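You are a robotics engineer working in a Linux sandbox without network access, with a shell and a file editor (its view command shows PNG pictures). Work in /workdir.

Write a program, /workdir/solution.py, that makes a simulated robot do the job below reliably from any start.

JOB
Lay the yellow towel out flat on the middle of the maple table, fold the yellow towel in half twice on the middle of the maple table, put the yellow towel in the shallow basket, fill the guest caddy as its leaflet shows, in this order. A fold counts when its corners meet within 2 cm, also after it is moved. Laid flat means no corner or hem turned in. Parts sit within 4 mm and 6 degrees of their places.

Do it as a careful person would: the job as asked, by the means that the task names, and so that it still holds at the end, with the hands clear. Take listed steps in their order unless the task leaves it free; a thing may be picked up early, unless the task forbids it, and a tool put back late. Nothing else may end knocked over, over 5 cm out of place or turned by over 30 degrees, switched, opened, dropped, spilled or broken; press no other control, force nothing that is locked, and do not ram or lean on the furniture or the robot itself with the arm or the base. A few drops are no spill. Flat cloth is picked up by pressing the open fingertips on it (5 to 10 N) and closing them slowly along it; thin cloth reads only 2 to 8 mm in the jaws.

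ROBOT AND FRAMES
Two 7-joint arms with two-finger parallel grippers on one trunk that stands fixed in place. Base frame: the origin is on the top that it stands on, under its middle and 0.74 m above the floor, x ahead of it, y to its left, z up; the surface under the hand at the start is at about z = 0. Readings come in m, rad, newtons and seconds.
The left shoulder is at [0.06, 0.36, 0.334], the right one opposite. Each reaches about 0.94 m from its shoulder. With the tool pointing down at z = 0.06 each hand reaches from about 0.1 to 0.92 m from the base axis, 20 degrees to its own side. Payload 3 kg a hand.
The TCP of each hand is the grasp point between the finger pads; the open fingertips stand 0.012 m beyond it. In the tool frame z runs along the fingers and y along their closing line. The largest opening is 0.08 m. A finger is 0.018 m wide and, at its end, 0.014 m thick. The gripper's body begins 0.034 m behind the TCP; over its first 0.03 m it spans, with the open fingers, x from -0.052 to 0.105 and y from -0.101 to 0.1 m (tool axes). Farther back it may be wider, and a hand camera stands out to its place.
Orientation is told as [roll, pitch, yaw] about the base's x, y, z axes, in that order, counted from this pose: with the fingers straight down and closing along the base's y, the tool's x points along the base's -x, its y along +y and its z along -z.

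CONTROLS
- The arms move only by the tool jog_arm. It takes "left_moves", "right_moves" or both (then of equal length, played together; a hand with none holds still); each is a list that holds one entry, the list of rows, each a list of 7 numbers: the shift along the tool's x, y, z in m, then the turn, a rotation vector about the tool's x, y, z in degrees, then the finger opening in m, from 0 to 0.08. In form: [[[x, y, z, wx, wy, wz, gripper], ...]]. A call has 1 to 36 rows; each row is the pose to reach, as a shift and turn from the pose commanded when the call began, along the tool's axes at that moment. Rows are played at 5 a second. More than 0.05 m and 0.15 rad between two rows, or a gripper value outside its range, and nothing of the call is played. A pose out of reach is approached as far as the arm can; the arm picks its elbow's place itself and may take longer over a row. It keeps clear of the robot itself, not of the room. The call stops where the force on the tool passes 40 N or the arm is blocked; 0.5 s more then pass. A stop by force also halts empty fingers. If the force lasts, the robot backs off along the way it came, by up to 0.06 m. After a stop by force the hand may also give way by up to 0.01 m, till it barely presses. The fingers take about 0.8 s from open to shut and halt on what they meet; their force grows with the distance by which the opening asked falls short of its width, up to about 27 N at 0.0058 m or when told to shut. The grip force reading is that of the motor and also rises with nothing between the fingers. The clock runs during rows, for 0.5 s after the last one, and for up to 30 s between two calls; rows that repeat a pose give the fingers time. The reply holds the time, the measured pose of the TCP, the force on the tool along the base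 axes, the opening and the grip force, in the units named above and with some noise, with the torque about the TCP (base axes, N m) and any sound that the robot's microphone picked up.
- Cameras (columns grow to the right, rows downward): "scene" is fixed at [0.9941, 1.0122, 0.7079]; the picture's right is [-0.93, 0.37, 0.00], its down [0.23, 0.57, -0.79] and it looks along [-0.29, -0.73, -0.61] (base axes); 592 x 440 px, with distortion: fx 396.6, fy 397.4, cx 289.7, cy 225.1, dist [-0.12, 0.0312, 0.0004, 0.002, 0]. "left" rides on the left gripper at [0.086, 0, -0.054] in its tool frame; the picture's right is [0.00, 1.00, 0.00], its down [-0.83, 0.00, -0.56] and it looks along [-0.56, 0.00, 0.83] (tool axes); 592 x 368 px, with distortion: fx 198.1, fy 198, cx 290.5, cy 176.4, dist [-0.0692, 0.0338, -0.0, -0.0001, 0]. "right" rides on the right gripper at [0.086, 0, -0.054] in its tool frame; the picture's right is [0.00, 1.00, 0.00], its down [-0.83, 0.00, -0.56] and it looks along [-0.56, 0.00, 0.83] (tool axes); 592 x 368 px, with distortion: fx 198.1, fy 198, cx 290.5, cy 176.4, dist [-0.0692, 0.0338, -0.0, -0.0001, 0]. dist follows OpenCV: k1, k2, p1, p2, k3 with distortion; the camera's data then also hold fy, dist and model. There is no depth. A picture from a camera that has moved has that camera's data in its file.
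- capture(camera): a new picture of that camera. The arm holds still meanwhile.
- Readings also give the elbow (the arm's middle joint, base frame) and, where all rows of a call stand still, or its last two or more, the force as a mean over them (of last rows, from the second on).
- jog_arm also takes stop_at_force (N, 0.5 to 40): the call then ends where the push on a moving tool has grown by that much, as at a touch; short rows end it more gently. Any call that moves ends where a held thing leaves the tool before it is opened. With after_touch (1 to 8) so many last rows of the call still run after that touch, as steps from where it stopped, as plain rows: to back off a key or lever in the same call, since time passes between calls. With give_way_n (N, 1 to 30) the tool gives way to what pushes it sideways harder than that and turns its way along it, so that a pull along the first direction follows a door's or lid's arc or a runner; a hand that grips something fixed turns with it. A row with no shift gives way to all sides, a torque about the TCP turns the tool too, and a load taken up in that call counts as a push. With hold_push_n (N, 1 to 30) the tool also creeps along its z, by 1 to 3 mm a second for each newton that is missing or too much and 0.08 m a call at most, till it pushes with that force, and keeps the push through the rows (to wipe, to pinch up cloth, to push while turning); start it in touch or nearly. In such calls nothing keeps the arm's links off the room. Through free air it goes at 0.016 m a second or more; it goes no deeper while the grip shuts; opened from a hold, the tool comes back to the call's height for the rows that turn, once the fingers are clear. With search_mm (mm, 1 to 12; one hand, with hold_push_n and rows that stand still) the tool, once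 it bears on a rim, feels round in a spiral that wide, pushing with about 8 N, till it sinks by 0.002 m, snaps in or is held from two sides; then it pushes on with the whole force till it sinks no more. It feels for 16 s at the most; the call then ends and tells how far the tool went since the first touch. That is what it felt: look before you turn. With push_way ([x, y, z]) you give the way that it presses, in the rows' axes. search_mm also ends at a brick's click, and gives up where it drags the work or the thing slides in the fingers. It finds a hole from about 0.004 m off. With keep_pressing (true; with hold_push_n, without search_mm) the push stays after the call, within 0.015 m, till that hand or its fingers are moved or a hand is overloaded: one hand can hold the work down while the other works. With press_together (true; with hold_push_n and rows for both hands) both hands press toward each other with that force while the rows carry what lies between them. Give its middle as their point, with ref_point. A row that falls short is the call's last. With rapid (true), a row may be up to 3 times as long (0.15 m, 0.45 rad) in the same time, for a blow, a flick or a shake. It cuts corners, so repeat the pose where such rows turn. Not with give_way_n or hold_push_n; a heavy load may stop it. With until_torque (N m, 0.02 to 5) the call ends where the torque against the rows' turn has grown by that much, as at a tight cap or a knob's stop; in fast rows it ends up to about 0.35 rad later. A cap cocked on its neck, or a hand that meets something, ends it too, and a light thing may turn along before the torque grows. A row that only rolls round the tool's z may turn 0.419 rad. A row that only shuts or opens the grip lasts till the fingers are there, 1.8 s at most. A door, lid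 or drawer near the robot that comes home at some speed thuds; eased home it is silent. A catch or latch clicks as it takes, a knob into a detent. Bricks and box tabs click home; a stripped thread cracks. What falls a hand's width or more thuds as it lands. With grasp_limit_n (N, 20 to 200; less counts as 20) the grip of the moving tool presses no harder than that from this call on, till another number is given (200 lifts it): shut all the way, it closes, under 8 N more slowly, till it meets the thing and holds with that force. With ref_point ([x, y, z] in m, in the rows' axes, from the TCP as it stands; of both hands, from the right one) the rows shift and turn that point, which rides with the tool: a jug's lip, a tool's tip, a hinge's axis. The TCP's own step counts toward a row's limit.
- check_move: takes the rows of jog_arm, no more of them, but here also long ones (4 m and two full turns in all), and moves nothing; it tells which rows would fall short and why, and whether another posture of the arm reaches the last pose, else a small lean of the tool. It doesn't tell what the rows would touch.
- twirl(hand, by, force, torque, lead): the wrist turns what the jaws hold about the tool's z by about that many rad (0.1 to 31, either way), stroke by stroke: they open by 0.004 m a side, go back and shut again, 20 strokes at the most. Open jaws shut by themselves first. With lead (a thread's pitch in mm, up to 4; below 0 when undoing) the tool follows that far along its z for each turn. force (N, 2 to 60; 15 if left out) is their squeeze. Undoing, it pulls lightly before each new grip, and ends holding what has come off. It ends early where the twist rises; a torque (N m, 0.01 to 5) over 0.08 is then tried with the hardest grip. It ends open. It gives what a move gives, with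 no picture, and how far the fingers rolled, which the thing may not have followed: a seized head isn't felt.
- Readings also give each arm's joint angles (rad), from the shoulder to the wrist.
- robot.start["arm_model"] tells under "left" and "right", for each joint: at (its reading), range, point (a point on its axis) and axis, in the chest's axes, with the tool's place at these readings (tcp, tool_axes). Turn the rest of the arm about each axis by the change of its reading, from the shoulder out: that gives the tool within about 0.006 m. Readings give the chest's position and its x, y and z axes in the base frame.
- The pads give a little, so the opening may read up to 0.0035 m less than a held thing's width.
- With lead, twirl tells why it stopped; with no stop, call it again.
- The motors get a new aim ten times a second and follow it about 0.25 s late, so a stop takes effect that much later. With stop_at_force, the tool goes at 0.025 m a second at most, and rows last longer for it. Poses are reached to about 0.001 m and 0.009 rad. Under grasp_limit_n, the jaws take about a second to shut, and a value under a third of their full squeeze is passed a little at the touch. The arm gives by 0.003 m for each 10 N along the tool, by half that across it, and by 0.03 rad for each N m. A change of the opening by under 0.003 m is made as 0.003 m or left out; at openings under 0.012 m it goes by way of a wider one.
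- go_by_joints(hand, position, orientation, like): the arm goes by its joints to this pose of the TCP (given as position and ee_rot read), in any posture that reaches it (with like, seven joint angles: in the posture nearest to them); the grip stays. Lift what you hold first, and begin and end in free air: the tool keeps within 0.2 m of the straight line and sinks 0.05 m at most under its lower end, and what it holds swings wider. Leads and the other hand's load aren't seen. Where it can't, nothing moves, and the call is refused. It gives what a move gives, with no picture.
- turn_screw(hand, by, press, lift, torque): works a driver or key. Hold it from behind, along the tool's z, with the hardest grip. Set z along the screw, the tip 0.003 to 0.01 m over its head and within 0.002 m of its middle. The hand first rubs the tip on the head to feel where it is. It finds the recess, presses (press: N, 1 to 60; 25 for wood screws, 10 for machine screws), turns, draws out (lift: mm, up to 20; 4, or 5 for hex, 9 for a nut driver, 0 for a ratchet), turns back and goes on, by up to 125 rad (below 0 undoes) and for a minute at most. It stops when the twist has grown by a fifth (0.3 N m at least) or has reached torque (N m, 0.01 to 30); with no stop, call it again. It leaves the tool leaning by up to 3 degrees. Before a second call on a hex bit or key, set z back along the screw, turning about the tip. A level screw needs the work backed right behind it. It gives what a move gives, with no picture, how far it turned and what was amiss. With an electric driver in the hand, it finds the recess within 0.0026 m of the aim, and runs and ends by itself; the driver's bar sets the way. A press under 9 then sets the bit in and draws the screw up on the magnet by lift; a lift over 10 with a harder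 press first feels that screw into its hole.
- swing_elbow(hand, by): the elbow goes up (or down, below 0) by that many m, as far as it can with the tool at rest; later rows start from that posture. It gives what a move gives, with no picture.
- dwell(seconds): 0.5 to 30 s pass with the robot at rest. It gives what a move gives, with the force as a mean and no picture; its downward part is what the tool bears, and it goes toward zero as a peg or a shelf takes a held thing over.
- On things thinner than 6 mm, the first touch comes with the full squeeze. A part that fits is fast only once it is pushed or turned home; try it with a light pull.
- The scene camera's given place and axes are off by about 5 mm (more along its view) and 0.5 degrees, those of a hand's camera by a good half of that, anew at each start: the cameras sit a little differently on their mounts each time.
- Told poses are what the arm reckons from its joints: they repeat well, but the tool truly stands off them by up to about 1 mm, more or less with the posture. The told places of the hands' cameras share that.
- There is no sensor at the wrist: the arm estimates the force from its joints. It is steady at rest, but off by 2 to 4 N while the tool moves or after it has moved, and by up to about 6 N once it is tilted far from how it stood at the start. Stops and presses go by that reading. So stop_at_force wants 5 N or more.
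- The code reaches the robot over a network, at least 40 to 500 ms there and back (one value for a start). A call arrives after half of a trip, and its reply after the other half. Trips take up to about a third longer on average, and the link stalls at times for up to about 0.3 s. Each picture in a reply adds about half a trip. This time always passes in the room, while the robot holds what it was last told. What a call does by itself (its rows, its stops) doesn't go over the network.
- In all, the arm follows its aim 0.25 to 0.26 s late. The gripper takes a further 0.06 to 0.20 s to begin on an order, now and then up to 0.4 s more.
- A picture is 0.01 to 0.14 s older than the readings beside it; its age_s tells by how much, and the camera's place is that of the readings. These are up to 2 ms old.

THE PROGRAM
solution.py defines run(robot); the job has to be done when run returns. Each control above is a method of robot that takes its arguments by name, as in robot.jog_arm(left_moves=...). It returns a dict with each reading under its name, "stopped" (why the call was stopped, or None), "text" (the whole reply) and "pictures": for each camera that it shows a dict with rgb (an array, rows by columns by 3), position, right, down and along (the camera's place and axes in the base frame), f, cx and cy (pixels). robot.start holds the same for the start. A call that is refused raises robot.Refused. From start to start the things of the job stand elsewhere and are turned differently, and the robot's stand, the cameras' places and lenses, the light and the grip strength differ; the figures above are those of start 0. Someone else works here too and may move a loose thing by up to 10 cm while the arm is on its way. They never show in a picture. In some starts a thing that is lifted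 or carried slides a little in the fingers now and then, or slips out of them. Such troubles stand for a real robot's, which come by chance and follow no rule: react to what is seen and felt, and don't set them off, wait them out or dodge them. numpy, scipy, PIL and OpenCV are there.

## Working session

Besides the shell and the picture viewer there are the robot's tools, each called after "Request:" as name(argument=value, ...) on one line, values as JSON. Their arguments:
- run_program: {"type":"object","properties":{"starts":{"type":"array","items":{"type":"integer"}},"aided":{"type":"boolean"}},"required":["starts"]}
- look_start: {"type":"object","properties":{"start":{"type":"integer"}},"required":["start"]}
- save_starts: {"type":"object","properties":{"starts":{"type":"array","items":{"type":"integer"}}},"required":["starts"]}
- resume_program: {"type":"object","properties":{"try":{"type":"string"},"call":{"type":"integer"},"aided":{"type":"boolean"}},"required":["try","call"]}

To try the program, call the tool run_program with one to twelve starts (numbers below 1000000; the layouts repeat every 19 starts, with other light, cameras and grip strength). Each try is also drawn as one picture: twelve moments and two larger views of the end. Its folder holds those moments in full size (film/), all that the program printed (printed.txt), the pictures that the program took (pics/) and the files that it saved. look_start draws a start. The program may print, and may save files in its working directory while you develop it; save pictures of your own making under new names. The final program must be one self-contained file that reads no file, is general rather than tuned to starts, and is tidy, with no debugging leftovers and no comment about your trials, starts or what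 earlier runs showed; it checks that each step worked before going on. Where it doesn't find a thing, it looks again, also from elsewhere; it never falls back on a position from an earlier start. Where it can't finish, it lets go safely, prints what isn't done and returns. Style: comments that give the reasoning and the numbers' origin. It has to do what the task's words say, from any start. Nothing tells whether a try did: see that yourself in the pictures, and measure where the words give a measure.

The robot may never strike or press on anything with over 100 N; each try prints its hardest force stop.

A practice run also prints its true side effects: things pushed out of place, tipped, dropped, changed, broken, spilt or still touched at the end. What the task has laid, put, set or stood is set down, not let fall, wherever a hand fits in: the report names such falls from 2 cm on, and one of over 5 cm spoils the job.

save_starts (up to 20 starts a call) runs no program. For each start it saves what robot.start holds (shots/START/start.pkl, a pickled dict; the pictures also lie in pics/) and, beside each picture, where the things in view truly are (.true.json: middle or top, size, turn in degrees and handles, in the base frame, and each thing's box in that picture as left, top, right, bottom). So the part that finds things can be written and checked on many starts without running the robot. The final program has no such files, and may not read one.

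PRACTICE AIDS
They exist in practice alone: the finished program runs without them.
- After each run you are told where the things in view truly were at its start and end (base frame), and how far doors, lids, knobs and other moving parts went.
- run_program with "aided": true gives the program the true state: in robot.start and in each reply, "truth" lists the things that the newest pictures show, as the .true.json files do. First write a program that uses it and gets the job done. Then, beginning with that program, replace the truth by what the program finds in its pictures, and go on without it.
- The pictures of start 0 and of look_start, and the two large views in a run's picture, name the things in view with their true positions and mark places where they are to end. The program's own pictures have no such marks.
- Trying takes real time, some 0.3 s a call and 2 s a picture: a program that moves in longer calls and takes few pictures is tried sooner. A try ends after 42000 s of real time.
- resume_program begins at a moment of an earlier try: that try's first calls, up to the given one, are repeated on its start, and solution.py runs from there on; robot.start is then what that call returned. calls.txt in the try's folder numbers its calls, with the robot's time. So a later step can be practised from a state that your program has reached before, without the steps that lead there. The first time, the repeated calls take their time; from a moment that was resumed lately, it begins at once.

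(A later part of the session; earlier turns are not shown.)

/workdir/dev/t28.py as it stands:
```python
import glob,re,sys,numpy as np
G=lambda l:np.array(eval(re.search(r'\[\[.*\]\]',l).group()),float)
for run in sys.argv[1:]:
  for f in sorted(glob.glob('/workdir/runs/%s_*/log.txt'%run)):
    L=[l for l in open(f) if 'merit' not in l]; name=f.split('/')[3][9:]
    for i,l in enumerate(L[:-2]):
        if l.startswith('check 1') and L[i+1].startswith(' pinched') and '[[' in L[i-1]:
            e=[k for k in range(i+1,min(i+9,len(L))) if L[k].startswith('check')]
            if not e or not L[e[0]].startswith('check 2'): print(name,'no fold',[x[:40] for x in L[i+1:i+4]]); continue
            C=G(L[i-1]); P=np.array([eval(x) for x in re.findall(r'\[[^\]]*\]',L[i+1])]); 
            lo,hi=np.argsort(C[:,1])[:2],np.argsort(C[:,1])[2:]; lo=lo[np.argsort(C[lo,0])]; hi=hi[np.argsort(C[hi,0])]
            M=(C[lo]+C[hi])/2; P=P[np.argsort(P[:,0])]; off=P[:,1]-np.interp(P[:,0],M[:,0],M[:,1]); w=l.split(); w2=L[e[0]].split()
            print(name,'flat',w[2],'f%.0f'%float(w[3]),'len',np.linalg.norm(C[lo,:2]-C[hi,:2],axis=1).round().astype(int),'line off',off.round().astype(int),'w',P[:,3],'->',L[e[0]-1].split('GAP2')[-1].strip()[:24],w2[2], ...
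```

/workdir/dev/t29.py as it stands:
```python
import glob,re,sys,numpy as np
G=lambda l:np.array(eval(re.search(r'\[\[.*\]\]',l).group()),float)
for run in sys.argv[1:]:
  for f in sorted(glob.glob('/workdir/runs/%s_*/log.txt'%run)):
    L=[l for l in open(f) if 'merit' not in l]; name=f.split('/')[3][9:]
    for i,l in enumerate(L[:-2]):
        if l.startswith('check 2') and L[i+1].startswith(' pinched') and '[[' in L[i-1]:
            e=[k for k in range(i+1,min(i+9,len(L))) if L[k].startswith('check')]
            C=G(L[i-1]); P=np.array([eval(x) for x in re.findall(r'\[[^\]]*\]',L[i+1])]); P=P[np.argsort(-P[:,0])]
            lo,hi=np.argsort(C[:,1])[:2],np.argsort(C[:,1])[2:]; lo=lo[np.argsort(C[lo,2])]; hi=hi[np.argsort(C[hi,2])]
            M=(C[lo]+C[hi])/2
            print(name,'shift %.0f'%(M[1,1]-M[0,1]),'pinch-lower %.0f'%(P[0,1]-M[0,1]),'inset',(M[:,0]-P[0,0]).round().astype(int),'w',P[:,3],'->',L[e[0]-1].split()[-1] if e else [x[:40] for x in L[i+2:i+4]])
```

Request:
run_program(starts=[600,601,602,603,604,605,606,607,608,609,610,611], aided=true)

```text
start 600: the program ran to its end; ended at 692 s after 365 calls; force stops 0; side effects: none; picture: runs/067_start600/film.png
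truly, at the start (base frame, m): yellow towel middle [0.537, 0.279, 0.022], its own corners [[0.521, 0.218, 0.003], [0.447, 0.337, 0.004], [0.51, 0.342, 0.041], [0.593, 0.185, 0.003]], 29% lying open; middle of the maple table top [0.46, 0.28, 0.0], turned 90.0 degrees; towel basket top [0.489, 0.637, 0.008], turned 93.0 degrees; bamboo guest caddy middle [0.644, -0.125, 0.008], turned 87.0 degrees; mini shampoo middle [0.403, -0.013, 0.043], turned 95.0 degrees; mini lotion middle [0.418, -0.168, 0.043], turned 95.0 degrees; mini body wash middle [0.408, -0.062, 0.043], turned 95.0 degrees; votive candle middle [0.413, -0.115, 0.025], turned 95.0 degrees; round guest dish middle [0.474, -0.02, 0.015], turned 95.0 degrees; guest cup middle [0.486, -0.149, 0.039], turned 95.0 degrees; round guest soap middle [0.482, -0.086, 0.015], turned 95.0 degrees; shallow basket middle [0.489, 0.637, 0.023], turned 93.0 degrees; gray toiletry tray middle [0.447, -0.087, 0.007], turned 95.0 degrees; guest caddy leaflet middle [0.215, 0.01, 0.133], turned 98.0 degrees
truly, at the end (base frame, m): yellow towel middle [0.474, 0.645, 0.02], its own corners [[0.369, 0.697, 0.012], [0.381, 0.709, 0.016], [0.385, 0.714, 0.019], [0.37, 0.699, 0.029]], 27% lying open; middle of the maple table top [0.46, 0.28, 0.0], turned 90.0 degrees; towel basket top [0.485, 0.634, 0.008], turned 91.0 degrees; bamboo guest caddy middle [0.642, -0.128, 0.008], turned 87.0 degrees; mini shampoo middle [0.606, -0.202, 0.044], turned 95.0 degrees; mini lotion middle [0.61, -0.11, 0.044], turned 95.0 degrees; mini body wash middle [0.608, -0.156, 0.044], turned 96.0 degrees; votive candle middle [0.614, -0.058, 0.026], turned 95.0 degrees; round guest dish middle [0.666, -0.177, 0.016], turned -11.0 degrees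; guest cup middle [0.672, -0.094, 0.04], turned 95.0 degrees; round guest soap middle [0.668, -0.177, 0.03], turned 56.0 degrees; red t-shirt middle [0.347, -0.361, 0.036], its own corners (two of the hem, then the upper outer ends) [[0.426, -0.357, 0.005], [0.354, -0.365, 0.005], [0.298, -0.263, 0.005], [0.402, -0.438, 0.005]], the middle of its top edge [0.263, -0.338, 0.009], 20% lying open; shallow basket middle [0.485, 0.634, 0.023], turned 91.0 degrees; small wash tub middle [0.35, -0.352, 0.023], turned 90.0 degrees
Done: the towel lies folded in the basket and the caddy is filled.

start 601: the program ran to its end; ended at 750 s after 346 calls; force stops 0; side effects: fingertip towel is still touched; picture: runs/067_start601/film.png
truly, at the start (base frame, m): yellow towel middle [0.537, 0.179, 0.022], its own corners [[0.521, 0.118, 0.003], [0.447, 0.237, 0.004], [0.51, 0.242, 0.041], [0.593, 0.085, 0.003]], 29% lying open; middle of the maple table top [0.46, 0.18, 0.0], turned 90.0 degrees; towel basket top [0.524, 0.508, 0.008], turned 95.0 degrees; bamboo guest caddy middle [0.611, -0.205, 0.008], turned -86.0 degrees; mini shampoo middle [0.402, -0.098, 0.043], turned 90.0 degrees; mini lotion middle [0.4, -0.254, 0.043], turned 90.0 degrees; mini body wash middle [0.401, -0.148, 0.043], turned 90.0 degrees; votive candle middle [0.401, -0.201, 0.025], turned 90.0 degrees; round guest dish middle [0.471, -0.113, 0.015], turned 90.0 degrees; guest cup middle [0.47, -0.243, 0.039], turned 90.0 degrees; round guest soap middle [0.473, -0.18, 0.015], turned 90.0 degrees; gray toiletry tray middle [0.438, -0.176, 0.007], turned 90.0 degrees; shallow basket middle [0.524, 0.508, 0.023], turned 95.0 degrees; guest caddy leaflet middle [0.22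, -0.04, 0.133], turned 91.0 degrees; red t-shirt middle [0.347, -0.461, 0.036], its own corners (two of the hem, then the upper outer ends) [[0.426, -0.457, 0.005], [0.354, -0.465, 0.005], [0.298, -0.363, 0.005], [0.402, -0.538, 0.005]], the middle of its top edge [0.263, -0.438, 0.009], 20% lying open
truly, at the end (base frame, m): yellow towel middle [0.532, 0.516, 0.235], its own corners [[0.501, 0.588, 0.167], [0.497, 0.568, 0.162], [0.52, 0.556, 0.153], [0.512, 0.572, 0.155]], 11% lying open; middle of the maple table top [0.46, 0.18, 0.0], turned 90.0 degrees; towel basket top [0.519, 0.509, 0.008], turned 98.0 degrees; bamboo guest caddy middle [0.611, -0.205, 0.008], turned -86.0 degrees; mini shampoo middle [0.402, -0.098, 0.043], turned 90.0 degrees; mini lotion middle [0.4, -0.254, 0.043], turned 90.0 degrees; mini body wash middle [0.401, -0.148, 0.043], turned 90.0 degrees; votive candle middle [0.401, -0.201, 0.025], turned 90.0 degrees; round guest dish middle [0.471, -0.113, 0.015], turned 90.0 degrees; guest cup middle [0.47, -0.243, 0.039], turned 90.0 degrees; round guest soap middle [0.473, -0.18, 0.015], turned 90.0 degrees; shallow basket middle [0.519, 0.509, 0.023], turned 98.0 degrees; red t-shirt middle [0.347, -0.461, 0.036], its own corners (two of the hem, then the upper outer ends) [[0.426, -0.457, 0.005], [0.354, -0.465, 0.005], [0.298, -0.363, 0.005], [0.402, -0.538, 0.005]], the middle of its top edge [0.263, -0.438, 0.009], 20% lying open; small wash tub middle [0.35, -0.452, 0.023], turned 90.0 degrees; small towel tub middle [0.416, 0.805, 0.023], turned 91.0 degrees
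Trouble: the towel slid out of the fingers.
Trouble: a pinch came up empty.
Trouble: a pinch came up empty.
Trouble: the towel's corners do not meet.
Trouble: the towel's corners do not meet.
Trouble: the towel's corners do not meet.
TIME UP

start 602: the program ran to its end; ended at 260 s after 128 calls; force stops 2, the hardest at 52 N; side effects: towel basket was pushed out of place; fingertip towel is still touched; picture: runs/067_start602/film.png
truly, at the start (base frame, m): yellow towel middle [0.537, 0.179, 0.022], its own corners [[0.521, 0.118, 0.003], [0.447, 0.237, 0.004], [0.51, 0.242, 0.041], [0.593, 0.085, 0.003]], 29% lying open; middle of the maple table top [0.46, 0.18, 0.0], turned 90.0 degrees; towel basket top [0.546, 0.413, 0.008], turned 87.0 degrees; bamboo guest caddy middle [0.634, -0.148, 0.008], turned 111.0 degrees; mini shampoo middle [0.408, -0.092, 0.043], turned 90.0 degrees; mini lotion middle [0.408, -0.248, 0.043], turned 90.0 degrees; mini body wash middle [0.408, -0.142, 0.043], turned 90.0 degrees; votive candle middle [0.408, -0.195, 0.025], turned 90.0 degrees; round guest dish middle [0.478, -0.106, 0.015], turned 90.0 degrees; guest cup middle [0.478, -0.236, 0.039], turned 90.0 degrees; round guest soap middle [0.48, -0.173, 0.015], turned 90.0 degrees; shallow basket middle [0.546, 0.413, 0.023], turned 87.0 degrees; gray toiletry tray middle [0.445, -0.17, 0.007], turned 90.0 degrees
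truly, at the end (base frame, m): yellow towel middle [0.562, 0.281, 0.198], its own corners [[0.556, 0.411, 0.204], [0.604, 0.263, 0.05], [0.599, 0.27, 0.049], [0.547, 0.431, 0.206]], 12% lying open; middle of the maple table top [0.46, 0.18, 0.0], turned 90.0 degrees; towel basket top [0.28, 0.449, 0.008], turned 2.0 degrees; bamboo guest caddy middle [0.634, -0.148, 0.008], turned 111.0 degrees; mini shampoo middle [0.408, -0.092, 0.043], turned 90.0 degrees; mini lotion middle [0.408, -0.248, 0.043], turned 90.0 degrees; mini body wash middle [0.408, -0.142, 0.043], turned 90.0 degrees; votive candle middle [0.408, -0.195, 0.025], turned 90.0 degrees; round guest dish middle [0.478, -0.106, 0.015], turned 90.0 degrees; guest cup middle [0.478, -0.236, 0.039], turned 90.0 degrees; round guest soap middle [0.48, -0.173, 0.015], turned 90.0 degrees; shallow basket middle [0.28, 0.449, 0.023], turned 2.0 degrees
Trouble: a layer of the towel was left behind.
Trouble: stopped in row 4 (left hand): the arm was blocked (arm near the other arm); the commanded pose is now the measured one.
Trouble: a hand fell 208 mm short.
Trouble: stopped in row 1 (left hand): the arm was blocked (arm near the other arm); the commanded pose is now the measured one.
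Trouble: stopped in row 1 (left hand): the arm was blocked (arm near the other arm); the commanded pose is now the measured one.
Trouble: stopped in row 1 (left hand): the arm was blocked (arm near the other arm); the commanded pose is now the measured one.
Trouble: stopped in row 1 (left hand): the arm was blocked (arm near the other arm); the commanded pose is now the measured one.
Trouble: stopped in row 1 (left hand): the arm was blocked (arm near the other arm); the commanded pose is now the measured one.
Giving up, as stopped in row 1 (left hand): the arm was blocked (arm near the other arm); the commanded pose is now the measured one.  Not done: fold it twice; put it in the basket; fill the guest caddy.
Trouble: stopped in row 1 (left hand): the arm was blocked (arm near the other arm); the commanded pose is now the measured one.
Trouble: stopped in row 1 (left hand): the arm was blocked (arm near the other arm); the commanded pose is now the measured one.
Trouble: stopped in row 1 (left hand): the arm was blocked (arm near the other arm); the commanded pose is now the measured one.
Trouble: stopped in row 1 (left hand): the arm was blocked (arm near the other arm); the commanded pose is now the measured one.
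Trouble: a hand fell 413 mm short.
Trouble: stopped (left hand): the force on the tool passed its limit at 47 N (the readings are from after the stop); the commanded pose is now the measured one.
Trouble: stopped in row 5 (left hand): the force on the tool passed its limit at 52 N (the readings are from after the stop); the commanded pose is now the measured one.

start 603: the program ran to its end; ended at 663 s after 443 calls; force stops 0; side effects: none; picture: runs/067_start603/film.png
truly, at the start (base frame, m): yellow towel middle [0.537, 0.279, 0.022], its own corners [[0.521, 0.218, 0.003], [0.447, 0.337, 0.004], [0.51, 0.342, 0.041], [0.593, 0.185, 0.003]], 29% lying open; middle of the maple table top [0.46, 0.28, 0.0], turned 90.0 degrees; towel basket top [0.479, 0.561, 0.008], turned 94.0 degrees; bamboo guest caddy middle [0.636, -0.047, 0.008], turned 105.0 degrees; mini shampoo middle [0.41, -0.015, 0.043], turned 93.0 degrees; mini lotion middle [0.419, -0.171, 0.043], turned 93.0 degrees; mini body wash middle [0.413, -0.065, 0.043], turned 93.0 degrees; votive candle middle [0.416, -0.118, 0.025], turned 93.0 degrees; round guest dish middle [0.481, -0.025, 0.015], turned 93.0 degrees; guest cup middle [0.488, -0.155, 0.039], turned 93.0 degrees; round guest soap middle [0.486, -0.092, 0.015], turned 93.0 degrees; gray toiletry tray middle [0.451, -0.091, 0.007], turned 93.0 degrees; shallow basket middle [0.479, 0.561, 0.023], turned 94.0 degrees
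truly, at the end (base frame, m): yellow towel middle [0.469, 0.569, 0.02], its own corners [[0.36, 0.612, 0.011], [0.373, 0.628, 0.014], [0.379, 0.636, 0.018], [0.364, 0.616, 0.028]], 27% lying open; middle of the maple table top [0.46, 0.28, 0.0], turned 90.0 degrees; towel basket top [0.479, 0.559, 0.008], turned 94.0 degrees; bamboo guest caddy middle [0.634, -0.044, 0.008], turned 105.0 degrees; mini shampoo middle [0.622, -0.125, 0.044], turned 94.0 degrees; mini lotion middle [0.598, -0.037, 0.044], turned 99.0 degrees; mini body wash middle [0.61, -0.081, 0.044], turned 94.0 degrees; votive candle middle [0.585, 0.014, 0.026], turned 94.0 degrees; round guest dish middle [0.72, -0.088, 0.022], turned 56.0 degrees; guest cup middle [0.488, -0.155, 0.039], turned 93.0 degrees; round guest soap middle [0.486, -0.092, 0.015], turned 93.0 degrees; shallow basket middle [0.479, 0.559, 0.023], turned 94.0 degrees; red t-shirt middle [0.347, -0.361, 0.036], its own corners (two of the hem, then the upper outer ends) [[0.426, -0.357, 0.005], [0.354, -0.365, 0.005], [0.298, -0.263, 0.005], [0.402, -0.438, 0.005]], the middle of its top edge [0.263, -0.338, 0.009], 20% lying open; small wash tub middle [0.35, -0.352, 0.023], turned 90.0 degrees
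Trouble: the lotion did not go down into its seat.
Trouble: stopped in row 4 (right hand): the held thing left the tool; the commanded pose is now the measured one.
Trouble: the dish does not stand anywhere in sight.
Trouble: the dish does not stand anywhere in sight.
Trouble: the dish does not stand anywhere in sight.
Trouble: the dish does not stand anywhere in sight.
Trouble: the dish does not stand anywhere in sight.
Giving up, as the dish does not stand anywhere in sight.  Not done: fill the guest caddy.

start 604: the program ran to its end; ended at 700 s after 365 calls; force stops 0; side effects: none; picture: runs/067_start604/film.png
truly, at the start (base frame, m): yellow towel middle [0.537, -0.121, 0.022], its own corners [[0.521, -0.182, 0.003], [0.447, -0.063, 0.004], [0.51, -0.058, 0.041], [0.593, -0.215, 0.003]], 29% lying open; middle of the maple table top [0.46, -0.12, 0.0], turned 90.0 degrees; towel basket top [0.512, 0.164, 0.008], turned 80.0 degrees; bamboo guest caddy middle [0.65, -0.441, 0.008], turned 85.0 degrees; mini shampoo middle [0.408, -0.402, 0.043], turned 99.0 degrees; mini lotion middle [0.431, -0.556, 0.043], turned 99.0 degrees; mini body wash middle [0.415, -0.451, 0.043], turned 99.0 degrees; votive candle middle [0.423, -0.504, 0.025], turned 99.0 degrees; round guest dish middle [0.479, -0.405, 0.015], turned 99.0 degrees; guest cup middle [0.499, -0.534, 0.039], turned 99.0 degrees; round guest soap middle [0.491, -0.471, 0.015], turned 99.0 degrees; guest caddy leaflet middle [0.235, -0.405, 0.133], turned 89.0 degrees; gray toiletry tray middle [0.456, -0.473, 0.007], turned 99.0 degrees; shallow basket middle [0.512, 0.164, 0.023], turned 80.0 degrees; red t-shirt middle [0.347, -0.761, 0.036], its own corners (two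 of the hem, then the upper outer ends) [[0.426, -0.757, 0.005], [0.354, -0.765, 0.005], [0.298, -0.663, 0.005], [0.402, -0.838, 0.005]], the middle of its top edge [0.263, -0.738, 0.009], 20% lying open; small wash tub middle [0.35, -0.752, 0.023], turned 90.0 degrees
truly, at the end (base frame, m): yellow towel middle [0.541, 0.339, 0.02], its own corners [[0.499, 0.329, 0.003], [0.661, 0.388, 0.008], [0.62, 0.352, 0.003], [0.539, 0.27, 0.003]], 26% lying open; middle of the maple table top [0.46, -0.12, 0.0], turned 90.0 degrees; towel basket top [0.511, 0.162, 0.008], turned 79.0 degrees; bamboo guest caddy middle [0.65, -0.441, 0.008], turned 85.0 degrees; mini shampoo middle [0.408, -0.402, 0.043], turned 99.0 degrees; mini lotion middle [0.431, -0.556, 0.043], turned 99.0 degrees; mini body wash middle [0.415, -0.451, 0.043], turned 99.0 degrees; votive candle middle [0.423, -0.504, 0.025], turned 99.0 degrees; round guest dish middle [0.479, -0.405, 0.015], turned 99.0 degrees; guest cup middle [0.499, -0.534, 0.039], turned 99.0 degrees; round guest soap middle [0.491, -0.471, 0.015], turned 99.0 degrees; guest caddy leaflet middle [0.235, -0.405, 0.133], turned 89.0 degrees; gray toiletry tray middle [0.456, -0.473, 0.007], turned 99.0 degrees; small towel tub middle [0.327, 0.529, 0.023], turned 91.0 degrees; red t-shirt middle [0.347, -0.761, 0.036], its own corners (two of the hem, then the upper outer ends) [[0.426, -0.757, 0.005], [0.354, -0.765, 0.005], [0.298, -0.663, 0.005], [0.402, -0.838, 0.005]], the middle of its top edge [0.263, -0.738, 0.009], 20% lying open; small wash tub middle [0.35, -0.752, 0.023], turned 90.0 degrees
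Trouble: the towel's corners do not meet.
Trouble: the towel's corners do not meet.
Trouble: the towel's corners do not meet.
Trouble: a layer of the towel was left behind.
Trouble: stopped in row 5 (left hand): the arm was blocked (arm near the other arm); the commanded pose is now the measured one.
Trouble: stopped in row 2 (left hand): the arm was blocked (arm near the other arm); the commanded pose is now the measured one.
Trouble: a hand fell 207 mm short.
Trouble: a hand fell 207 mm short.
Trouble: stopped in row 1 (left hand): the arm was blocked (arm near the other arm); the commanded pose is now the measured one.
Trouble: stopped in row 1 (left hand): the arm was blocked (arm near the other arm); the commanded pose is now the measured one.
Trouble: stopped in row 1 (left hand): the arm was blocked (arm near the other arm); the commanded pose is now the measured one.
Giving up, as stopped in row 1 (left hand): the arm was blocked (arm near the other arm); the commanded pose is now the measured one.  Not done: fold it twice; put it in the basket; fill the guest caddy.
Trouble: stopped in row 1 (left hand): the arm was blocked (arm near the other arm); the commanded pose is now the measured one.
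Trouble: stopped in row 1 (left hand): the arm was blocked (arm near the other arm); the commanded pose is now the measured one.
Trouble: stopped in row 1 (left hand): the arm was blocked (arm near the other arm); the commanded pose is now the measured one.
Trouble: stopped in row 1 (left hand): the arm was blocked (arm near the other arm); the commanded pose is now the measured one.
Trouble: stopped (right hand): the held thing left the tool; the commanded pose is now the measured one.

start 605: the program ran to its end; ended at 752 s after 390 calls; force stops 0; side effects: none; picture: runs/067_start605/film.png
truly, at the start (base frame, m): yellow towel middle [0.537, 0.279, 0.022], its own corners [[0.521, 0.218, 0.003], [0.447, 0.337, 0.004], [0.51, 0.342, 0.041], [0.593, 0.185, 0.003]], 29% lying open; middle of the maple table top [0.46, 0.28, 0.0], turned 90.0 degrees; towel basket top [0.525, 0.553, 0.008], turned 65.0 degrees; bamboo guest caddy middle [0.637, -0.123, 0.008], turned -179.0 degrees; mini shampoo middle [0.408, 0.008, 0.043], turned 90.0 degrees; mini lotion middle [0.408, -0.148, 0.043], turned 90.0 degrees; mini body wash middle [0.408, -0.042, 0.043], turned 90.0 degrees; votive candle middle [0.408, -0.095, 0.025], turned 90.0 degrees; round guest dish middle [0.478, -0.006, 0.015], turned 90.0 degrees; guest cup middle [0.478, -0.136, 0.039], turned 90.0 degrees; round guest soap middle [0.48, -0.073, 0.015], turned 90.0 degrees; shallow basket middle [0.525, 0.553, 0.023], turned 65.0 degrees; gray toiletry tray middle [0.445, -0.07, 0.007], turned 90.0 degrees
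truly, at the end (base frame, m): yellow towel middle [0.517, 0.571, 0.02], its own corners [[0.442, 0.656, 0.015], [0.466, 0.668, 0.011], [0.464, 0.672, 0.016], [0.447, 0.662, 0.028]], 27% lying open; middle of the maple table top [0.46, 0.28, 0.0], turned 90.0 degrees; towel basket top [0.517, 0.559, 0.008], turned 66.0 degrees; bamboo guest caddy middle [0.637, -0.123, 0.008], turned -179.0 degrees; mini shampoo middle [0.408, 0.008, 0.043], turned 90.0 degrees; mini lotion middle [0.408, -0.148, 0.043], turned 90.0 degrees; mini body wash middle [0.408, -0.042, 0.043], turned 90.0 degrees; votive candle middle [0.408, -0.095, 0.025], turned 90.0 degrees; round guest dish middle [0.478, -0.006, 0.015], turned 90.0 degrees; guest cup middle [0.478, -0.136, 0.039], turned 90.0 degrees; round guest soap middle [0.48, -0.073, 0.015], turned 90.0 degrees; guest caddy leaflet middle [0.205, 0.037, 0.133], turned 93.0 degrees; gray toiletry tray middle [0.445, -0.07, 0.007], turned 90.0 degrees; shallow basket middle [0.517, 0.559, 0.023], turned 66.0 degrees; small wash tub middle [0.35, -0.352, 0.023], turned 90.0 degrees; red t-shirt middle [0.347, -0.361, 0.036], its own corners (two of the hem, then the upper outer ends) [[0.426, -0.357, 0.005], [0.354, -0.365, 0.005], [0.298, -0.263, 0.005], [0.402, -0.438, 0.005]], the middle of its top edge [0.263, -0.338, 0.009], 20% lying open
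Trouble: the towel's corners do not meet.
Trouble: the towel's corners do not meet.
Trouble: the towel's corners do not meet.
Trouble: a pinch came up empty.
TIME UP

start 606: the program ran to its end; ended at 751 s after 422 calls; force stops 0; side effects: gc shampoo is still touched; picture: runs/067_start606/film.png
truly, at the start (base frame, m): yellow towel middle [0.536, 0.177, 0.024], its own corners [[0.521, 0.118, 0.003], [0.449, 0.24, 0.003], [0.503, 0.226, 0.052], [0.592, 0.084, 0.003]], 27% lying open; middle of the maple table top [0.46, 0.18, 0.0], turned 90.0 degrees; towel basket top [0.504, 0.428, 0.008], turned 61.0 degrees; bamboo guest caddy middle [0.637, -0.166, 0.008], turned 92.0 degrees; mini shampoo middle [0.422, -0.095, 0.043], turned 88.0 degrees; mini lotion middle [0.417, -0.251, 0.043], turned 88.0 degrees; mini body wash middle [0.421, -0.145, 0.043], turned 88.0 degrees; votive candle middle [0.419, -0.198, 0.025], turned 88.0 degrees; round guest dish middle [0.492, -0.111, 0.015], turned 88.0 degrees; guest cup middle [0.487, -0.241, 0.039], turned 88.0 degrees; round guest soap middle [0.491, -0.178, 0.015], turned 88.0 degrees; gray toiletry tray middle [0.457, -0.174, 0.007], turned 88.0 degrees; shallow basket middle [0.504, 0.428, 0.023], turned 61.0 degrees; guest caddy leaflet middle [0.226, -0.044, 0.133], turned 82.0 degrees; red t-shirt middle [0.347, -0.461, 0.036], its own corners (two of the hem, then the upper outer ends) [[0.426, -0.457, 0.005], [0.354, -0.465, 0.005], [0.298, -0.363, 0.005], [0.402, -0.538, 0.005]], the middle of its top edge [0.263, -0.438, 0.009], 20% lying open; small wash tub middle [0.35, -0.452, 0.023], turned 90.0 degrees
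truly, at the end (base frame, m): yellow towel middle [0.49, 0.453, 0.02], its own corners [[0.444, 0.551, 0.016], [0.439, 0.548, 0.011], [0.434, 0.549, 0.029], [0.44, 0.559, 0.023]], 27% lying open; middle of the maple table top [0.46, 0.18, 0.0], turned 90.0 degrees; towel basket top [0.497, 0.434, 0.008], turned 63.0 degrees; bamboo guest caddy middle [0.637, -0.166, 0.008], turned 92.0 degrees; mini shampoo middle [0.422, -0.095, 0.043], turned 88.0 degrees; mini lotion middle [0.417, -0.251, 0.043], turned 88.0 degrees; mini body wash middle [0.421, -0.145, 0.043], turned 88.0 degrees; votive candle middle [0.419, -0.198, 0.025], turned 88.0 degrees; round guest dish middle [0.492, -0.111, 0.015], turned 88.0 degrees; guest cup middle [0.487, -0.241, 0.039], turned 88.0 degrees; round guest soap middle [0.491, -0.178, 0.015], turned 88.0 degrees; gray toiletry tray middle [0.457, -0.174, 0.007], turned 88.0 degrees; guest caddy leaflet middle [0.226, -0.044, 0.133], turned 82.0 degrees; shallow basket middle [0.497, 0.434, 0.023], turned 63.0 degrees; small wash tub middle [0.35, -0.452, 0.023], turned 90.0 degrees; red t-shirt middle [0.347, -0.461, 0.036], its own corners (two of the hem, then the upper outer ends) [[0.426, -0.457, 0.005], [0.354, -0.465, 0.005], [0.298, -0.363, 0.005], [0.402, -0.538, 0.005]], the middle of its top edge [0.263, -0.438, 0.009], 20% lying open
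Trouble: the towel's corners do not meet.
Trouble: the towel's corners do not meet.
Trouble: the towel's corners do not meet.
Trouble: the towel's corners do not meet.
Trouble: stopped in row 7 (left hand): the held thing left the tool; the commanded pose is now the measured one.
Trouble: the towel does not hang from the hand.
Trouble: a hand fell 44 mm short.
Trouble: stopped in row 3 (right hand): the held thing left the tool; the commanded pose is now the measured one.
TIME UP

start 607: the program ran to its end; ended at 644 s after 363 calls; force stops 0; side effects: none; picture: runs/067_start607/film.png
truly, at the start (base frame, m): yellow towel middle [0.537, 0.179, 0.022], its own corners [[0.521, 0.118, 0.003], [0.447, 0.237, 0.004], [0.51, 0.242, 0.041], [0.593, 0.085, 0.003]], 29% lying open; middle of the maple table top [0.46, 0.18, 0.0], turned 90.0 degrees; towel basket top [0.511, 0.521, 0.008], turned 78.0 degrees; bamboo guest caddy middle [0.628, -0.178, 0.008], turned -102.0 degrees; mini shampoo middle [0.408, -0.092, 0.043], turned 90.0 degrees; mini lotion middle [0.408, -0.248, 0.043], turned 90.0 degrees; mini body wash middle [0.408, -0.142, 0.043], turned 90.0 degrees; votive candle middle [0.408, -0.195, 0.025], turned 90.0 degrees; round guest dish middle [0.478, -0.106, 0.015], turned 90.0 degrees; guest cup middle [0.478, -0.236, 0.039], turned 90.0 degrees; round guest soap middle [0.48, -0.173, 0.015], turned 90.0 degrees; gray toiletry tray middle [0.445, -0.17, 0.007], turned 90.0 degrees; shallow basket middle [0.511, 0.521, 0.023], turned 78.0 degrees; red t-shirt middle [0.347, -0.461, 0.036], its own corners (two of the hem, then the upper outer ends) [[0.426, -0.457, 0.005], [0.354, -0.465, 0.005], [0.298, -0.363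, 0.005], [0.402, -0.538, 0.005]], the middle of its top edge [0.263, -0.438, 0.009], 20% lying open
truly, at the end (base frame, m): yellow towel middle [0.509, 0.523, 0.021], its own corners [[0.436, 0.608, 0.011], [0.437, 0.616, 0.017], [0.458, 0.613, 0.022], [0.428, 0.606, 0.021]], 27% lying open; middle of the maple table top [0.46, 0.18, 0.0], turned 90.0 degrees; towel basket top [0.509, 0.52, 0.008], turned 76.0 degrees; bamboo guest caddy middle [0.625, -0.181, 0.008], turned -102.0 degrees; mini shampoo middle [0.673, -0.112, 0.044], turned 90.0 degrees; mini lotion middle [0.655, -0.203, 0.044], turned 90.0 degrees; mini body wash middle [0.664, -0.158, 0.044], turned 80.0 degrees; votive candle middle [0.643, -0.256, 0.026], turned 50.0 degrees; round guest dish middle [0.61, -0.128, 0.016], turned 49.0 degrees; guest cup middle [0.59, -0.21, 0.04], turned 90.0 degrees; round guest soap middle [0.61, -0.129, 0.03], turned 100.0 degrees; red t-shirt middle [0.347, -0.461, 0.036], its own corners (two of the hem, then the upper outer ends) [[0.426, -0.457, 0.005], [0.354, -0.465, 0.005], [0.298, -0.363, 0.005], [0.402, -0.538, 0.005]], the middle of its top edge [0.263, -0.438, 0.009], 20% lying open; shallow basket middle [0.509, 0.52, 0.023], turned 76.0 degrees; small wash tub middle [0.35, -0.452, 0.023], turned 90.0 degrees; small towel tub middle [0.356, 0.807, 0.023], turned 93.0 degrees
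Trouble: the cup did not go down into its seat.
Done: the towel lies folded in the basket and the caddy is filled.

start 608: the program ran to its end; ended at 751 s after 366 calls; force stops 0; side effects: towel basket was pushed out of place; fingertip towel is still touched; picture: runs/067_start608/film.png
truly, at the start (base frame, m): yellow towel middle [0.537, 0.179, 0.022], its own corners [[0.521, 0.118, 0.003], [0.447, 0.237, 0.004], [0.51, 0.242, 0.041], [0.593, 0.085, 0.003]], 29% lying open; middle of the maple table top [0.46, 0.18, 0.0], turned 90.0 degrees; towel basket top [0.507, 0.483, 0.008], turned 110.0 degrees; bamboo guest caddy middle [0.648, -0.106, 0.008], turned -94.0 degrees; mini shampoo middle [0.406, -0.099, 0.043], turned 91.0 degrees; mini lotion middle [0.408, -0.255, 0.043], turned 91.0 degrees; mini body wash middle [0.406, -0.149, 0.043], turned 91.0 degrees; votive candle middle [0.407, -0.202, 0.025], turned 91.0 degrees; round guest dish middle [0.476, -0.112, 0.015], turned 91.0 degrees; guest cup middle [0.478, -0.242, 0.039], turned 91.0 degrees; round guest soap middle [0.479, -0.179, 0.015], turned 91.0 degrees; gray toiletry tray middle [0.444, -0.177, 0.007], turned 91.0 degrees; shallow basket middle [0.507, 0.483, 0.023], turned 110.0 degrees
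truly, at the end (base frame, m): yellow towel middle [0.593, 0.243, 0.004], its own corners [[0.452, 0.428, 0.004], [0.455, 0.057, 0.003], [0.731, 0.06, 0.003], [0.729, 0.429, 0.003]], 93% lying open; middle of the maple table top [0.46, 0.18, 0.0], turned 90.0 degrees; towel basket top [0.282, 0.521, 0.008], turned 179.0 degrees; bamboo guest caddy middle [0.648, -0.106, 0.008], turned -94.0 degrees; mini shampoo middle [0.406, -0.099, 0.043], turned 91.0 degrees; mini lotion middle [0.408, -0.255, 0.043], turned 91.0 degrees; mini body wash middle [0.406, -0.149, 0.043], turned 91.0 degrees; votive candle middle [0.407, -0.202, 0.025], turned 91.0 degrees; round guest dish middle [0.476, -0.112, 0.015], turned 91.0 degrees; guest cup middle [0.478, -0.242, 0.039], turned 91.0 degrees; round guest soap middle [0.479, -0.179, 0.015], turned 91.0 degrees; shallow basket middle [0.282, 0.521, 0.023], turned 179.0 degrees; guest caddy leaflet middle [0.193, -0.07, 0.133], turned 99.0 degrees; gray toiletry tray middle [0.444, -0.177, 0.007], turned 91.0 degrees
Trouble: the towel's corners do not meet.
Trouble: the towel's corners do not meet.
Trouble: the towel's corners do not meet.
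Trouble: stopped in row 3 (left hand): the held thing left the tool; the commanded pose is now the measured one.
Trouble: stopped in row 3 (left hand): the held thing left the tool; the commanded pose is now the measured one.
Trouble: stopped in row 3 (right hand): the held thing left the tool; the commanded pose is now the measured one.
TIME UP

start 609: the program ran to its end; ended at 750 s after 384 calls; force stops 0; side effects: towel basket was pushed out of place; fingertip towel is still touched; picture: runs/067_start609/film.png
truly, at the start (base frame, m): yellow towel middle [0.537, 0.279, 0.022], its own corners [[0.521, 0.218, 0.003], [0.447, 0.337, 0.004], [0.51, 0.342, 0.041], [0.593, 0.185, 0.003]], 29% lying open; middle of the maple table top [0.46, 0.28, 0.0], turned 90.0 degrees; towel basket top [0.512, 0.521, 0.008], turned 81.0 degrees; bamboo guest caddy middle [0.651, 0.011, 0.008], turned 82.0 degrees; mini shampoo middle [0.433, -0.015, 0.043], turned 78.0 degrees; mini lotion middle [0.401, -0.168, 0.043], turned 78.0 degrees; mini body wash middle [0.423, -0.064, 0.043], turned 78.0 degrees; votive candle middle [0.412, -0.116, 0.025], turned 78.0 degrees; round guest dish middle [0.498, -0.043, 0.015], turned 78.0 degrees; guest cup middle [0.472, -0.17, 0.039], turned 78.0 degrees; round guest soap middle [0.487, -0.109, 0.015], turned 78.0 degrees; shallow basket middle [0.512, 0.521, 0.023], turned 81.0 degrees; gray toiletry tray middle [0.453, -0.099, 0.007], turned 78.0 degrees
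truly, at the end (base frame, m): yellow towel middle [0.523, 0.291, 0.204], its own corners [[0.49, 0.459, 0.288], [0.491, 0.123, 0.289], [0.534, 0.084, 0.084], [0.524, 0.496, 0.083]], 21% lying open; middle of the maple table top [0.46, 0.28, 0.0], turned 90.0 degrees; towel basket top [0.235, 0.589, 0.008], turned 2.0 degrees; bamboo guest caddy middle [0.652, -0.058, 0.008], turned 82.0 degrees; mini shampoo middle [0.433, -0.015, 0.043], turned 78.0 degrees; mini lotion middle [0.401, -0.168, 0.043], turned 78.0 degrees; mini body wash middle [0.423, -0.064, 0.043], turned 78.0 degrees; votive candle middle [0.412, -0.116, 0.025], turned 78.0 degrees; round guest dish middle [0.498, -0.043, 0.015], turned 78.0 degrees; guest cup middle [0.472, -0.17, 0.039], turned 78.0 degrees; round guest soap middle [0.487, -0.109, 0.015], turned 78.0 degrees; gray toiletry tray middle [0.453, -0.099, 0.007], turned 78.0 degrees; guest caddy leaflet middle [0.201, 0.006, 0.133], turned 78.0 degrees; shallow basket middle [0.235, 0.589, 0.023], turned 2.0 degrees
Trouble: the towel's corners do not meet.
Trouble: the towel's corners do not meet.
Trouble: the towel's corners do not meet.
Trouble: a pinch came up empty.
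Trouble: the towel's corners do not meet.
Trouble: the towel's corners do not meet.
Trouble: the towel's corners do not meet.
Trouble: stopped in row 3 (right hand): the held thing left the tool; the commanded pose is now the measured one.
TIME UP

start 610: the program ran to its end; ended at 752 s after 327 calls; force stops 0; side effects: towel basket was pushed out of place; fingertip towel is still touched; picture: runs/067_start610/film.png
truly, at the start (base frame, m): yellow towel middle [0.537, 0.279, 0.022], its own corners [[0.521, 0.218, 0.003], [0.447, 0.337, 0.004], [0.51, 0.342, 0.041], [0.593, 0.185, 0.003]], 29% lying open; middle of the maple table top [0.46, 0.28, 0.0], turned 90.0 degrees; towel basket top [0.494, 0.623, 0.008], turned 108.0 degrees; bamboo guest caddy middle [0.632, -0.13, 0.008], turned -99.0 degrees; mini shampoo middle [0.415, 0.006, 0.043], turned 90.0 degrees; mini lotion middle [0.415, -0.15, 0.043], turned 90.0 degrees; mini body wash middle [0.415, -0.044, 0.043], turned 90.0 degrees; votive candle middle [0.415, -0.097, 0.025], turned 90.0 degrees; round guest dish middle [0.485, -0.008, 0.015], turned 90.0 degrees; guest cup middle [0.485, -0.138, 0.039], turned 90.0 degrees; round guest soap middle [0.487, -0.075, 0.015], turned 90.0 degrees; gray toiletry tray middle [0.452, -0.072, 0.007], turned 90.0 degrees; shallow basket middle [0.494, 0.623, 0.023], turned 108.0 degrees
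truly, at the end (base frame, m): yellow towel middle [0.59, 0.298, 0.004], its own corners [[0.716, 0.509, 0.003], [0.724, 0.092, 0.008], [0.452, 0.126, 0.003], [0.45, 0.467, 0.003]], 94% lying open; middle of the maple table top [0.46, 0.28, 0.0], turned 90.0 degrees; towel basket top [0.222, 0.609, 0.008], turned 2.0 degrees; bamboo guest caddy middle [0.632, -0.13, 0.008], turned -99.0 degrees; mini shampoo middle [0.415, 0.006, 0.043], turned 90.0 degrees; mini lotion middle [0.415, -0.15, 0.043], turned 90.0 degrees; mini body wash middle [0.415, -0.044, 0.043], turned 90.0 degrees; votive candle middle [0.415, -0.097, 0.025], turned 90.0 degrees; round guest dish middle [0.485, -0.008, 0.015], turned 90.0 degrees; guest cup middle [0.485, -0.138, 0.039], turned 90.0 degrees; round guest soap middle [0.487, -0.075, 0.015], turned 90.0 degrees; gray toiletry tray middle [0.452, -0.072, 0.007], turned 90.0 degrees; guest caddy leaflet middle [0.216, 0.035, 0.133], turned 98.0 degrees; shallow basket middle [0.222, 0.609, 0.023], turned 2.0 degrees
Trouble: a pinch came up empty.
Trouble: the towel's corners do not meet.
Trouble: the towel's corners do not meet.
Trouble: the towel's corners do not meet.
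TIME UP

start 611: the program ran to its end; ended at 754 s after 343 calls; force stops 0; side effects: towel basket was pushed out of place; fingertip towel is still touched; picture: runs/067_start611/film.png
truly, at the start (base frame, m): yellow towel middle [0.537, 0.179, 0.022], its own corners [[0.521, 0.118, 0.003], [0.447, 0.237, 0.004], [0.51, 0.242, 0.041], [0.593, 0.085, 0.003]], 29% lying open; middle of the maple table top [0.46, 0.18, 0.0], turned 90.0 degrees; towel basket top [0.534, 0.545, 0.008], turned 103.0 degrees; bamboo guest caddy middle [0.636, -0.131, 0.008], turned -83.0 degrees; mini shampoo middle [0.419, -0.094, 0.043], turned 93.0 degrees; mini lotion middle [0.427, -0.25, 0.043], turned 93.0 degrees; mini body wash middle [0.422, -0.144, 0.043], turned 93.0 degrees; votive candle middle [0.425, -0.197, 0.025], turned 93.0 degrees; round guest dish middle [0.49, -0.105, 0.015], turned 93.0 degrees; guest cup middle [0.497, -0.235, 0.039], turned 93.0 degrees; round guest soap middle [0.495, -0.172, 0.015], turned 93.0 degrees; gray toiletry tray middle [0.46, -0.17, 0.007], turned 93.0 degrees; shallow basket middle [0.534, 0.545, 0.023], turned 103.0 degrees; red t-shirt middle [0.347, -0.461, 0.036], its own corners (two of the hem, then the upper outer ends) [[0.426, -0.457, 0.005], [0.354, -0.465, 0.005], [0.298, -0.363, 0.005], [0.402, -0.538, 0.005]], the middle of its top edge [0.263, -0.438, 0.009], 20% lying open; small wash tub middle [0.35, -0.452, 0.023], turned 90.0 degrees
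truly, at the end (base frame, m): yellow towel middle [0.557, 0.296, 0.051], its own corners [[0.575, 0.443, 0.224], [0.47, 0.224, 0.003], [0.55, 0.065, 0.004], [0.522, 0.408, 0.004]], 28% lying open; middle of the maple table top [0.46, 0.18, 0.0], turned 90.0 degrees; bamboo guest caddy middle [0.636, -0.131, 0.008], turned -83.0 degrees; mini shampoo middle [0.419, -0.094, 0.043], turned 93.0 degrees; mini lotion middle [0.427, -0.25, 0.043], turned 93.0 degrees; mini body wash middle [0.422, -0.144, 0.043], turned 93.0 degrees; votive candle middle [0.425, -0.197, 0.025], turned 93.0 degrees; round guest dish middle [0.49, -0.105, 0.015], turned 93.0 degrees; guest cup middle [0.497, -0.235, 0.039], turned 93.0 degrees; round guest soap middle [0.495, -0.172, 0.015], turned 93.0 degrees; gray toiletry tray middle [0.46, -0.17, 0.007], turned 93.0 degrees; shallow basket middle [0.279, 0.5, 0.023], turned 1.0 degrees; guest caddy leaflet middle [0.198, -0.076, 0.133], turned 98.0 degrees
Trouble: a pinch came up empty.
Trouble: the towel's corners do not meet.
Trouble: the towel's corners do not meet.
Trouble: the towel's corners do not meet.
Trouble: a pinch came up empty.
Trouble: stopped in row 3 (left hand): the held thing left the tool; the commanded pose is now the measured one.
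Trouble: a pinch came up empty.
Trouble: the towel slid out of the fingers.
TIME UP
```

```bash
cd /workdir; python3 dev/t28.py 067 | cut -c1-170; echo; python3 dev/t29.py 067 | cut -c1-150; echo; python3 dev/t24.py 067 | grep -v "^... 2 \|^a,s\|^\[" | cut -c1-100; echo; python3 dev/t27.py 067; grep -H "lifted\|^push" runs/067_*/log.txt | sed 's/runs.067_start//;s/.log.txt://' | awk '{printf "%s %s %s; ",$1,$2,$3}'
```

```text
600 flat [4.0,9.4] f9 len [398 417] line off [2 1] w [6.6 4.3] -> [2,9] [3,9] [2.9,3.6] f6
601 flat [2.4,7.4] f9 len [400 417] line off [2 0] w [6.2 7.4] -> [4,10] [0,10] [4.4,3.0] f6
602 flat [4.7,11.8] f13 len [388 413] line off [ 1 -1] w [4.4 6.3] -> [6,4] [3,7] [-1.3,7.7] f7
603 flat [-3.1,4.5] f10 len [397 416] line off [ 2 -1] w [6.2 6.2] -> [2,7] [4,7] [2.6,4.4] f6
604 flat [-2.1,6.0] f10 len [399 417] line off [-1  1] w [4.1 6.1] -> [2,-2] [1,-1] [-0.3,5.4] f7
604 flat [-0.4,5.9] f9 len [397 418] line off [ 1 -1] w [6.8 6.8] -> [3,-5] [3,-5] [1.0,6.2] f8
605 flat [2.8,8.6] f9 len [400 416] line off [2 0] w [6.3 5.9] -> [3,9] [12,10] [2.8,5.2] f7
605 flat [1.1,9.9] f12 len [399 416] line off [2 1] w [6.9 6.3] -> [5,4] [3,2] [-2.2,5.4] f6
606 flat [2.2,8.6] f12 len [397 416] line off [-1  0] w [6.5 7.1] -> [2,8] [6,9] [2.3,4.5] f11
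606 flat [-0.2,7.7] f11 len [393 418] line off [4 0] w [6.2 6.5] -> [2,6] [1,6] [-0.6,4.3] f7
607 flat [1.7,9.4] f11 len [398 417] line off [1 0] w [5.7 4.4] -> [3,8] [2,7] [2.5,5.5] f6
608 flat [2.9,11.6] f13 len [392 416] line off [3 0] w [7.6 6.8] -> [2,10] [5,11] [1.5,4.9] f7
608 no fold [' pinched m0 [712.5,242.8,16.8,5.0,-185.2', 'TIME UP\n']
609 flat [-2.4,5.2] f9 len [399 415] line off [3 1] w [4.8 6.1] -> [0,10] [8,11] [3.8,4.0] f6
609 flat [-8.5,1.6] f17 len [374 415] line off [-4 -1] w [4.4 4.4] -> [-3,6] [2,7] [4.5,6.3] f6
610 flat [5.8,11.2] f11 len [398 416] line off [ 2 -1] w [8.3 8.3] -> [0,7] [4,9] [0.3,3.4] f6
611 flat [-1.6,6.5] f16 len [380 417] line off [ 7 -1] w [7.4 7.5] -> [0,14] [10,13] [6.7,5.4] f9

600 shift 9 pinch-lower 4 inset [16 19] w [7.7 9.5] -> 21
601 shift 10 pinch-lower 3 inset [16 18] w [ 8.6 11.3] -> 20
602 shift 6 pinch-lower 2 inset [10 15] w [4.8 7.8] -> ['  lifted 14 0.0044 0.0078\n', 'Trouble: a layer of the towel was left b']
603 shift 7 pinch-lower 4 inset [17 20] w [ 8.9 10. ] -> 22
604 shift -2 pinch-lower 2 inset [17 18] w [10.5  9.9] -> 15
604 shift -5 pinch-lower -3 inset [15 18] w [6.5 8.2] -> ['  lifted 10 0.0078 0.0058\n', 'Trouble: a layer of the towel was left b']
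605 shift 10 pinch-lower 7 inset [10 18] w [8.6 8.3] -> [-1,5]
605 shift 3 pinch-lower 3 inset [15 19] w [ 7.9 12.5] -> 27
606 shift 6 pinch-lower 2 inset [16 18] w [ 9.9 11.2] -> 13
607 shift 8 pinch-lower 3 inset [16 18] w [7.7 9.1] -> 23
608 shift 10 pinch-lower 6 inset [14 18] w [ 7.6 13.7] -> [-1,7]
609 shift 10 pinch-lower 5 inset [16 20] w [9.2 8.8] -> 20
609 shift 6 pinch-lower 1 inset [19 18] w [ 7.5 10.5] -> 24
610 shift 8 pinch-lower 3 inset [17 19] w [ 9. 13.] -> 23
611 shift 14 pinch-lower 4 inset [14 19] w [9.3 8.8] -> 22

600   4   out -20  -1   1 -15  along   5   0   0  10  gap 21 [0 5] f12
600     B out -13  -2   2 -12  along  15   2  -2  14  gap 23 [-1  2] f8
601   4   out -13  -3   3 -13  along   7   3  -3   8  gap 20 [2 2] f12
601     B out  23  11 -11  12  along -24 -12  12 -18  gap 50 [-18   0] f27
603   4   out -17  -4   4 -14  along   7   2  -2  10  gap 22 [0 5] f13
603     B out -17  -4   4 -14  along  19   4  -4  14  gap 31 [-2  4] f10
604   4   out -14  -1   1  -5  along   3  -1   1   5  gap 15 [3 4] f10
604     B out  -9  -1   1  -5  along  -5  -3   3   6  gap 13 [-9  4] f11
605   4   out -100   0   0 -97  along 145  -3   3 150  gap 181 [12 56] f63
605   4   out -24  -1   1 -16  along  11  -2   2  13  gap 27 [0 9] f12
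605     B out -21  -2   2 -13  along  17  -2   2  15  gap 27 [-4  3] f10
606   4   out -10  -3   3 -10  along   4   1  -1   4  gap 13 [-4  5] f9
606     B out  -8  -3   3  -9  along   0  -4   4   5  gap 12 [1 1] f10
607   4   out -13  -2   2 -10  along  10   7  -7   6  gap 23 [-1  2] f13
607     B out  10   2  -2  12  along  -3  -4   4 -24  gap 31 [-2  3] f11
608   4   out -104   0   0 -106  along 138  -4   4 144  gap 182 [10 56] f67
609   4   out -18  -1   1 -15  along   4   0   0   9  gap 20 [0 6] f13
609   4   out -18  -6   6 -17  along   4   1  -1   8  gap 24 [1 8] f13
610   4   out -14  -3   3 -14  along   5   2  -2  13  gap 23 [2 5] f15
611   4   out -18  -2   2 -13  along   8   3  -3   9  gap 22 [1 5] f13
table 11 mean out -16  -3   3 -13 along   6   1  -1   9 sd out   4   1   1   3 along   3   2   2   3
basket 6 mean out -10  -2   2  -7 along   7  -1   1   5 sd out  10   2   2   9 along  10   3   3  13

600 |  5   0   0  10 | 13   1  -1  10 | 15   2  -2  14 | in  50  41 z,w [24.7 18. ]
601 |  7   3  -3   8 |  5   4  -4  -3 | 29   6  -6   0 | in  51  40 z,w [25.2 15.2]
603 |  7   2  -2  10 | 16   6  -6  15 | 19   4  -4  14 | in  51  44 z,w [25.6 17.8]
604 |  3  -1   1   5 | -1  -4   4   8 | -5  -3   3   6 | in  51  40 z,w [27.9 19. ]
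605 | 11  -2   2  13 | 13  -2   2   9 | 17  -2   2  15 | in  46  46 z,w [23.9 19.1]
606 |  4   1  -1   4 |  3  -4   4   8 |  0  -4   4   5 | in  55  41 z,w [26.4 21.7]
607 | 10   7  -7   6 | 14  11 -11   7 | 10  11 -11  17 | in  54  41 z,w [27.3 15.5]
600 lifted 8; 600 lifted 10; 600push 16 ; 601 lifted 8; 601 lifted 14; 601push 16 ; 602 lifted 8; 602 lifted 14; 603 lifted 8; 603 lifted 10; 603push 10 ; 604 lifted 8; 604 lifted 10; 604push 10 ; 604 lifted 8; 604 lifted 10; 605 lifted 8; 605 lifted 14; 605 lifted 8; 605 lifted 14; 605push 16 ; 606 lifted 8; 606 lifted 8; 606 lifted 14; 606push 16 ; 607 lifted 8; 607 lifted 14; 607push 10 ; 608 lifted 8; 608 lifted 14; 609 lifted 8; 609 lifted 14; 609 lifted 8; 609 lifted 14; 610 lifted 8; 610 lifted 14; 611 lifted 8; 611 lifted 14; 
```

```bash
cd /workdir; ls -tr dev | tr '\n' ' '; echo; ls runs | cut -d_ -f1 | uniq -c | awk '{printf "%s:%s ",$2,$1}'; echo; grep -l "def fold" dev/*.py runs/0[0-3]*/solution.py | tr '\n' ' ' | cut -c1-1500; ls *.md *.txt 2>/dev/null
```

```text
e1.py mont.py e2.py layouts.py vis0.py col.py ortho.py e3.py e4.py e5.py e6.py e7.py e8.py e9.py e10.py e11.py e12.py e13.py e14.py ortho2.py e15.py e16.py e17.py e18.py cl0.py e19.py e20.py e21.py e22.py e23.py e24.py e25.py kin0.py e26.py e27.py base0.py d1.py fit0.py E.pkl fit1.py t1.py t2.py t3.py v1.py util.py m_caddy.py t4.py M.pkl t5.py m_jam.py t6.py t7.py lay2.py t8.py t9.py m_room.py t10.py t11.py m_spread.py t12.py t13.py src_047 m_fold.py t15.py t16.py m_stow_head.txt m_stow.py src_057 t20.py t21.py t22.py t23.py t25.py t26.py t24.py src_058 x.sh sv.py x1.sh m_f2_head.txt m_x.py t27.py t28.py t29.py src_059 dbg.py t14.py mock.py 
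002:1 003:1 005:2 006:1 007:1 008:1 009:6 010:1 011:1 012:1 013:1 014:1 015:1 016:1 017:1 018:1 019:1 020:1 021:1 022:1 023:1 024:1 025:1 026:1 027:1 028:1 029:1 030:1 031:1 032:1 033:1 034:1 035:1 036:1 037:1 038:10 039:5 040:2 041:8 042:4 043:8 044:1 045:1 046:4 047:6 048:1 049:1 050:1 051:1 052:1 053:1 054:1 055:1 056:1 057:1 058:12 059:12 060:1 061:1 062:1 063:1 064:1 065:1 066:1 067:12 
dev/m_x.py 
```

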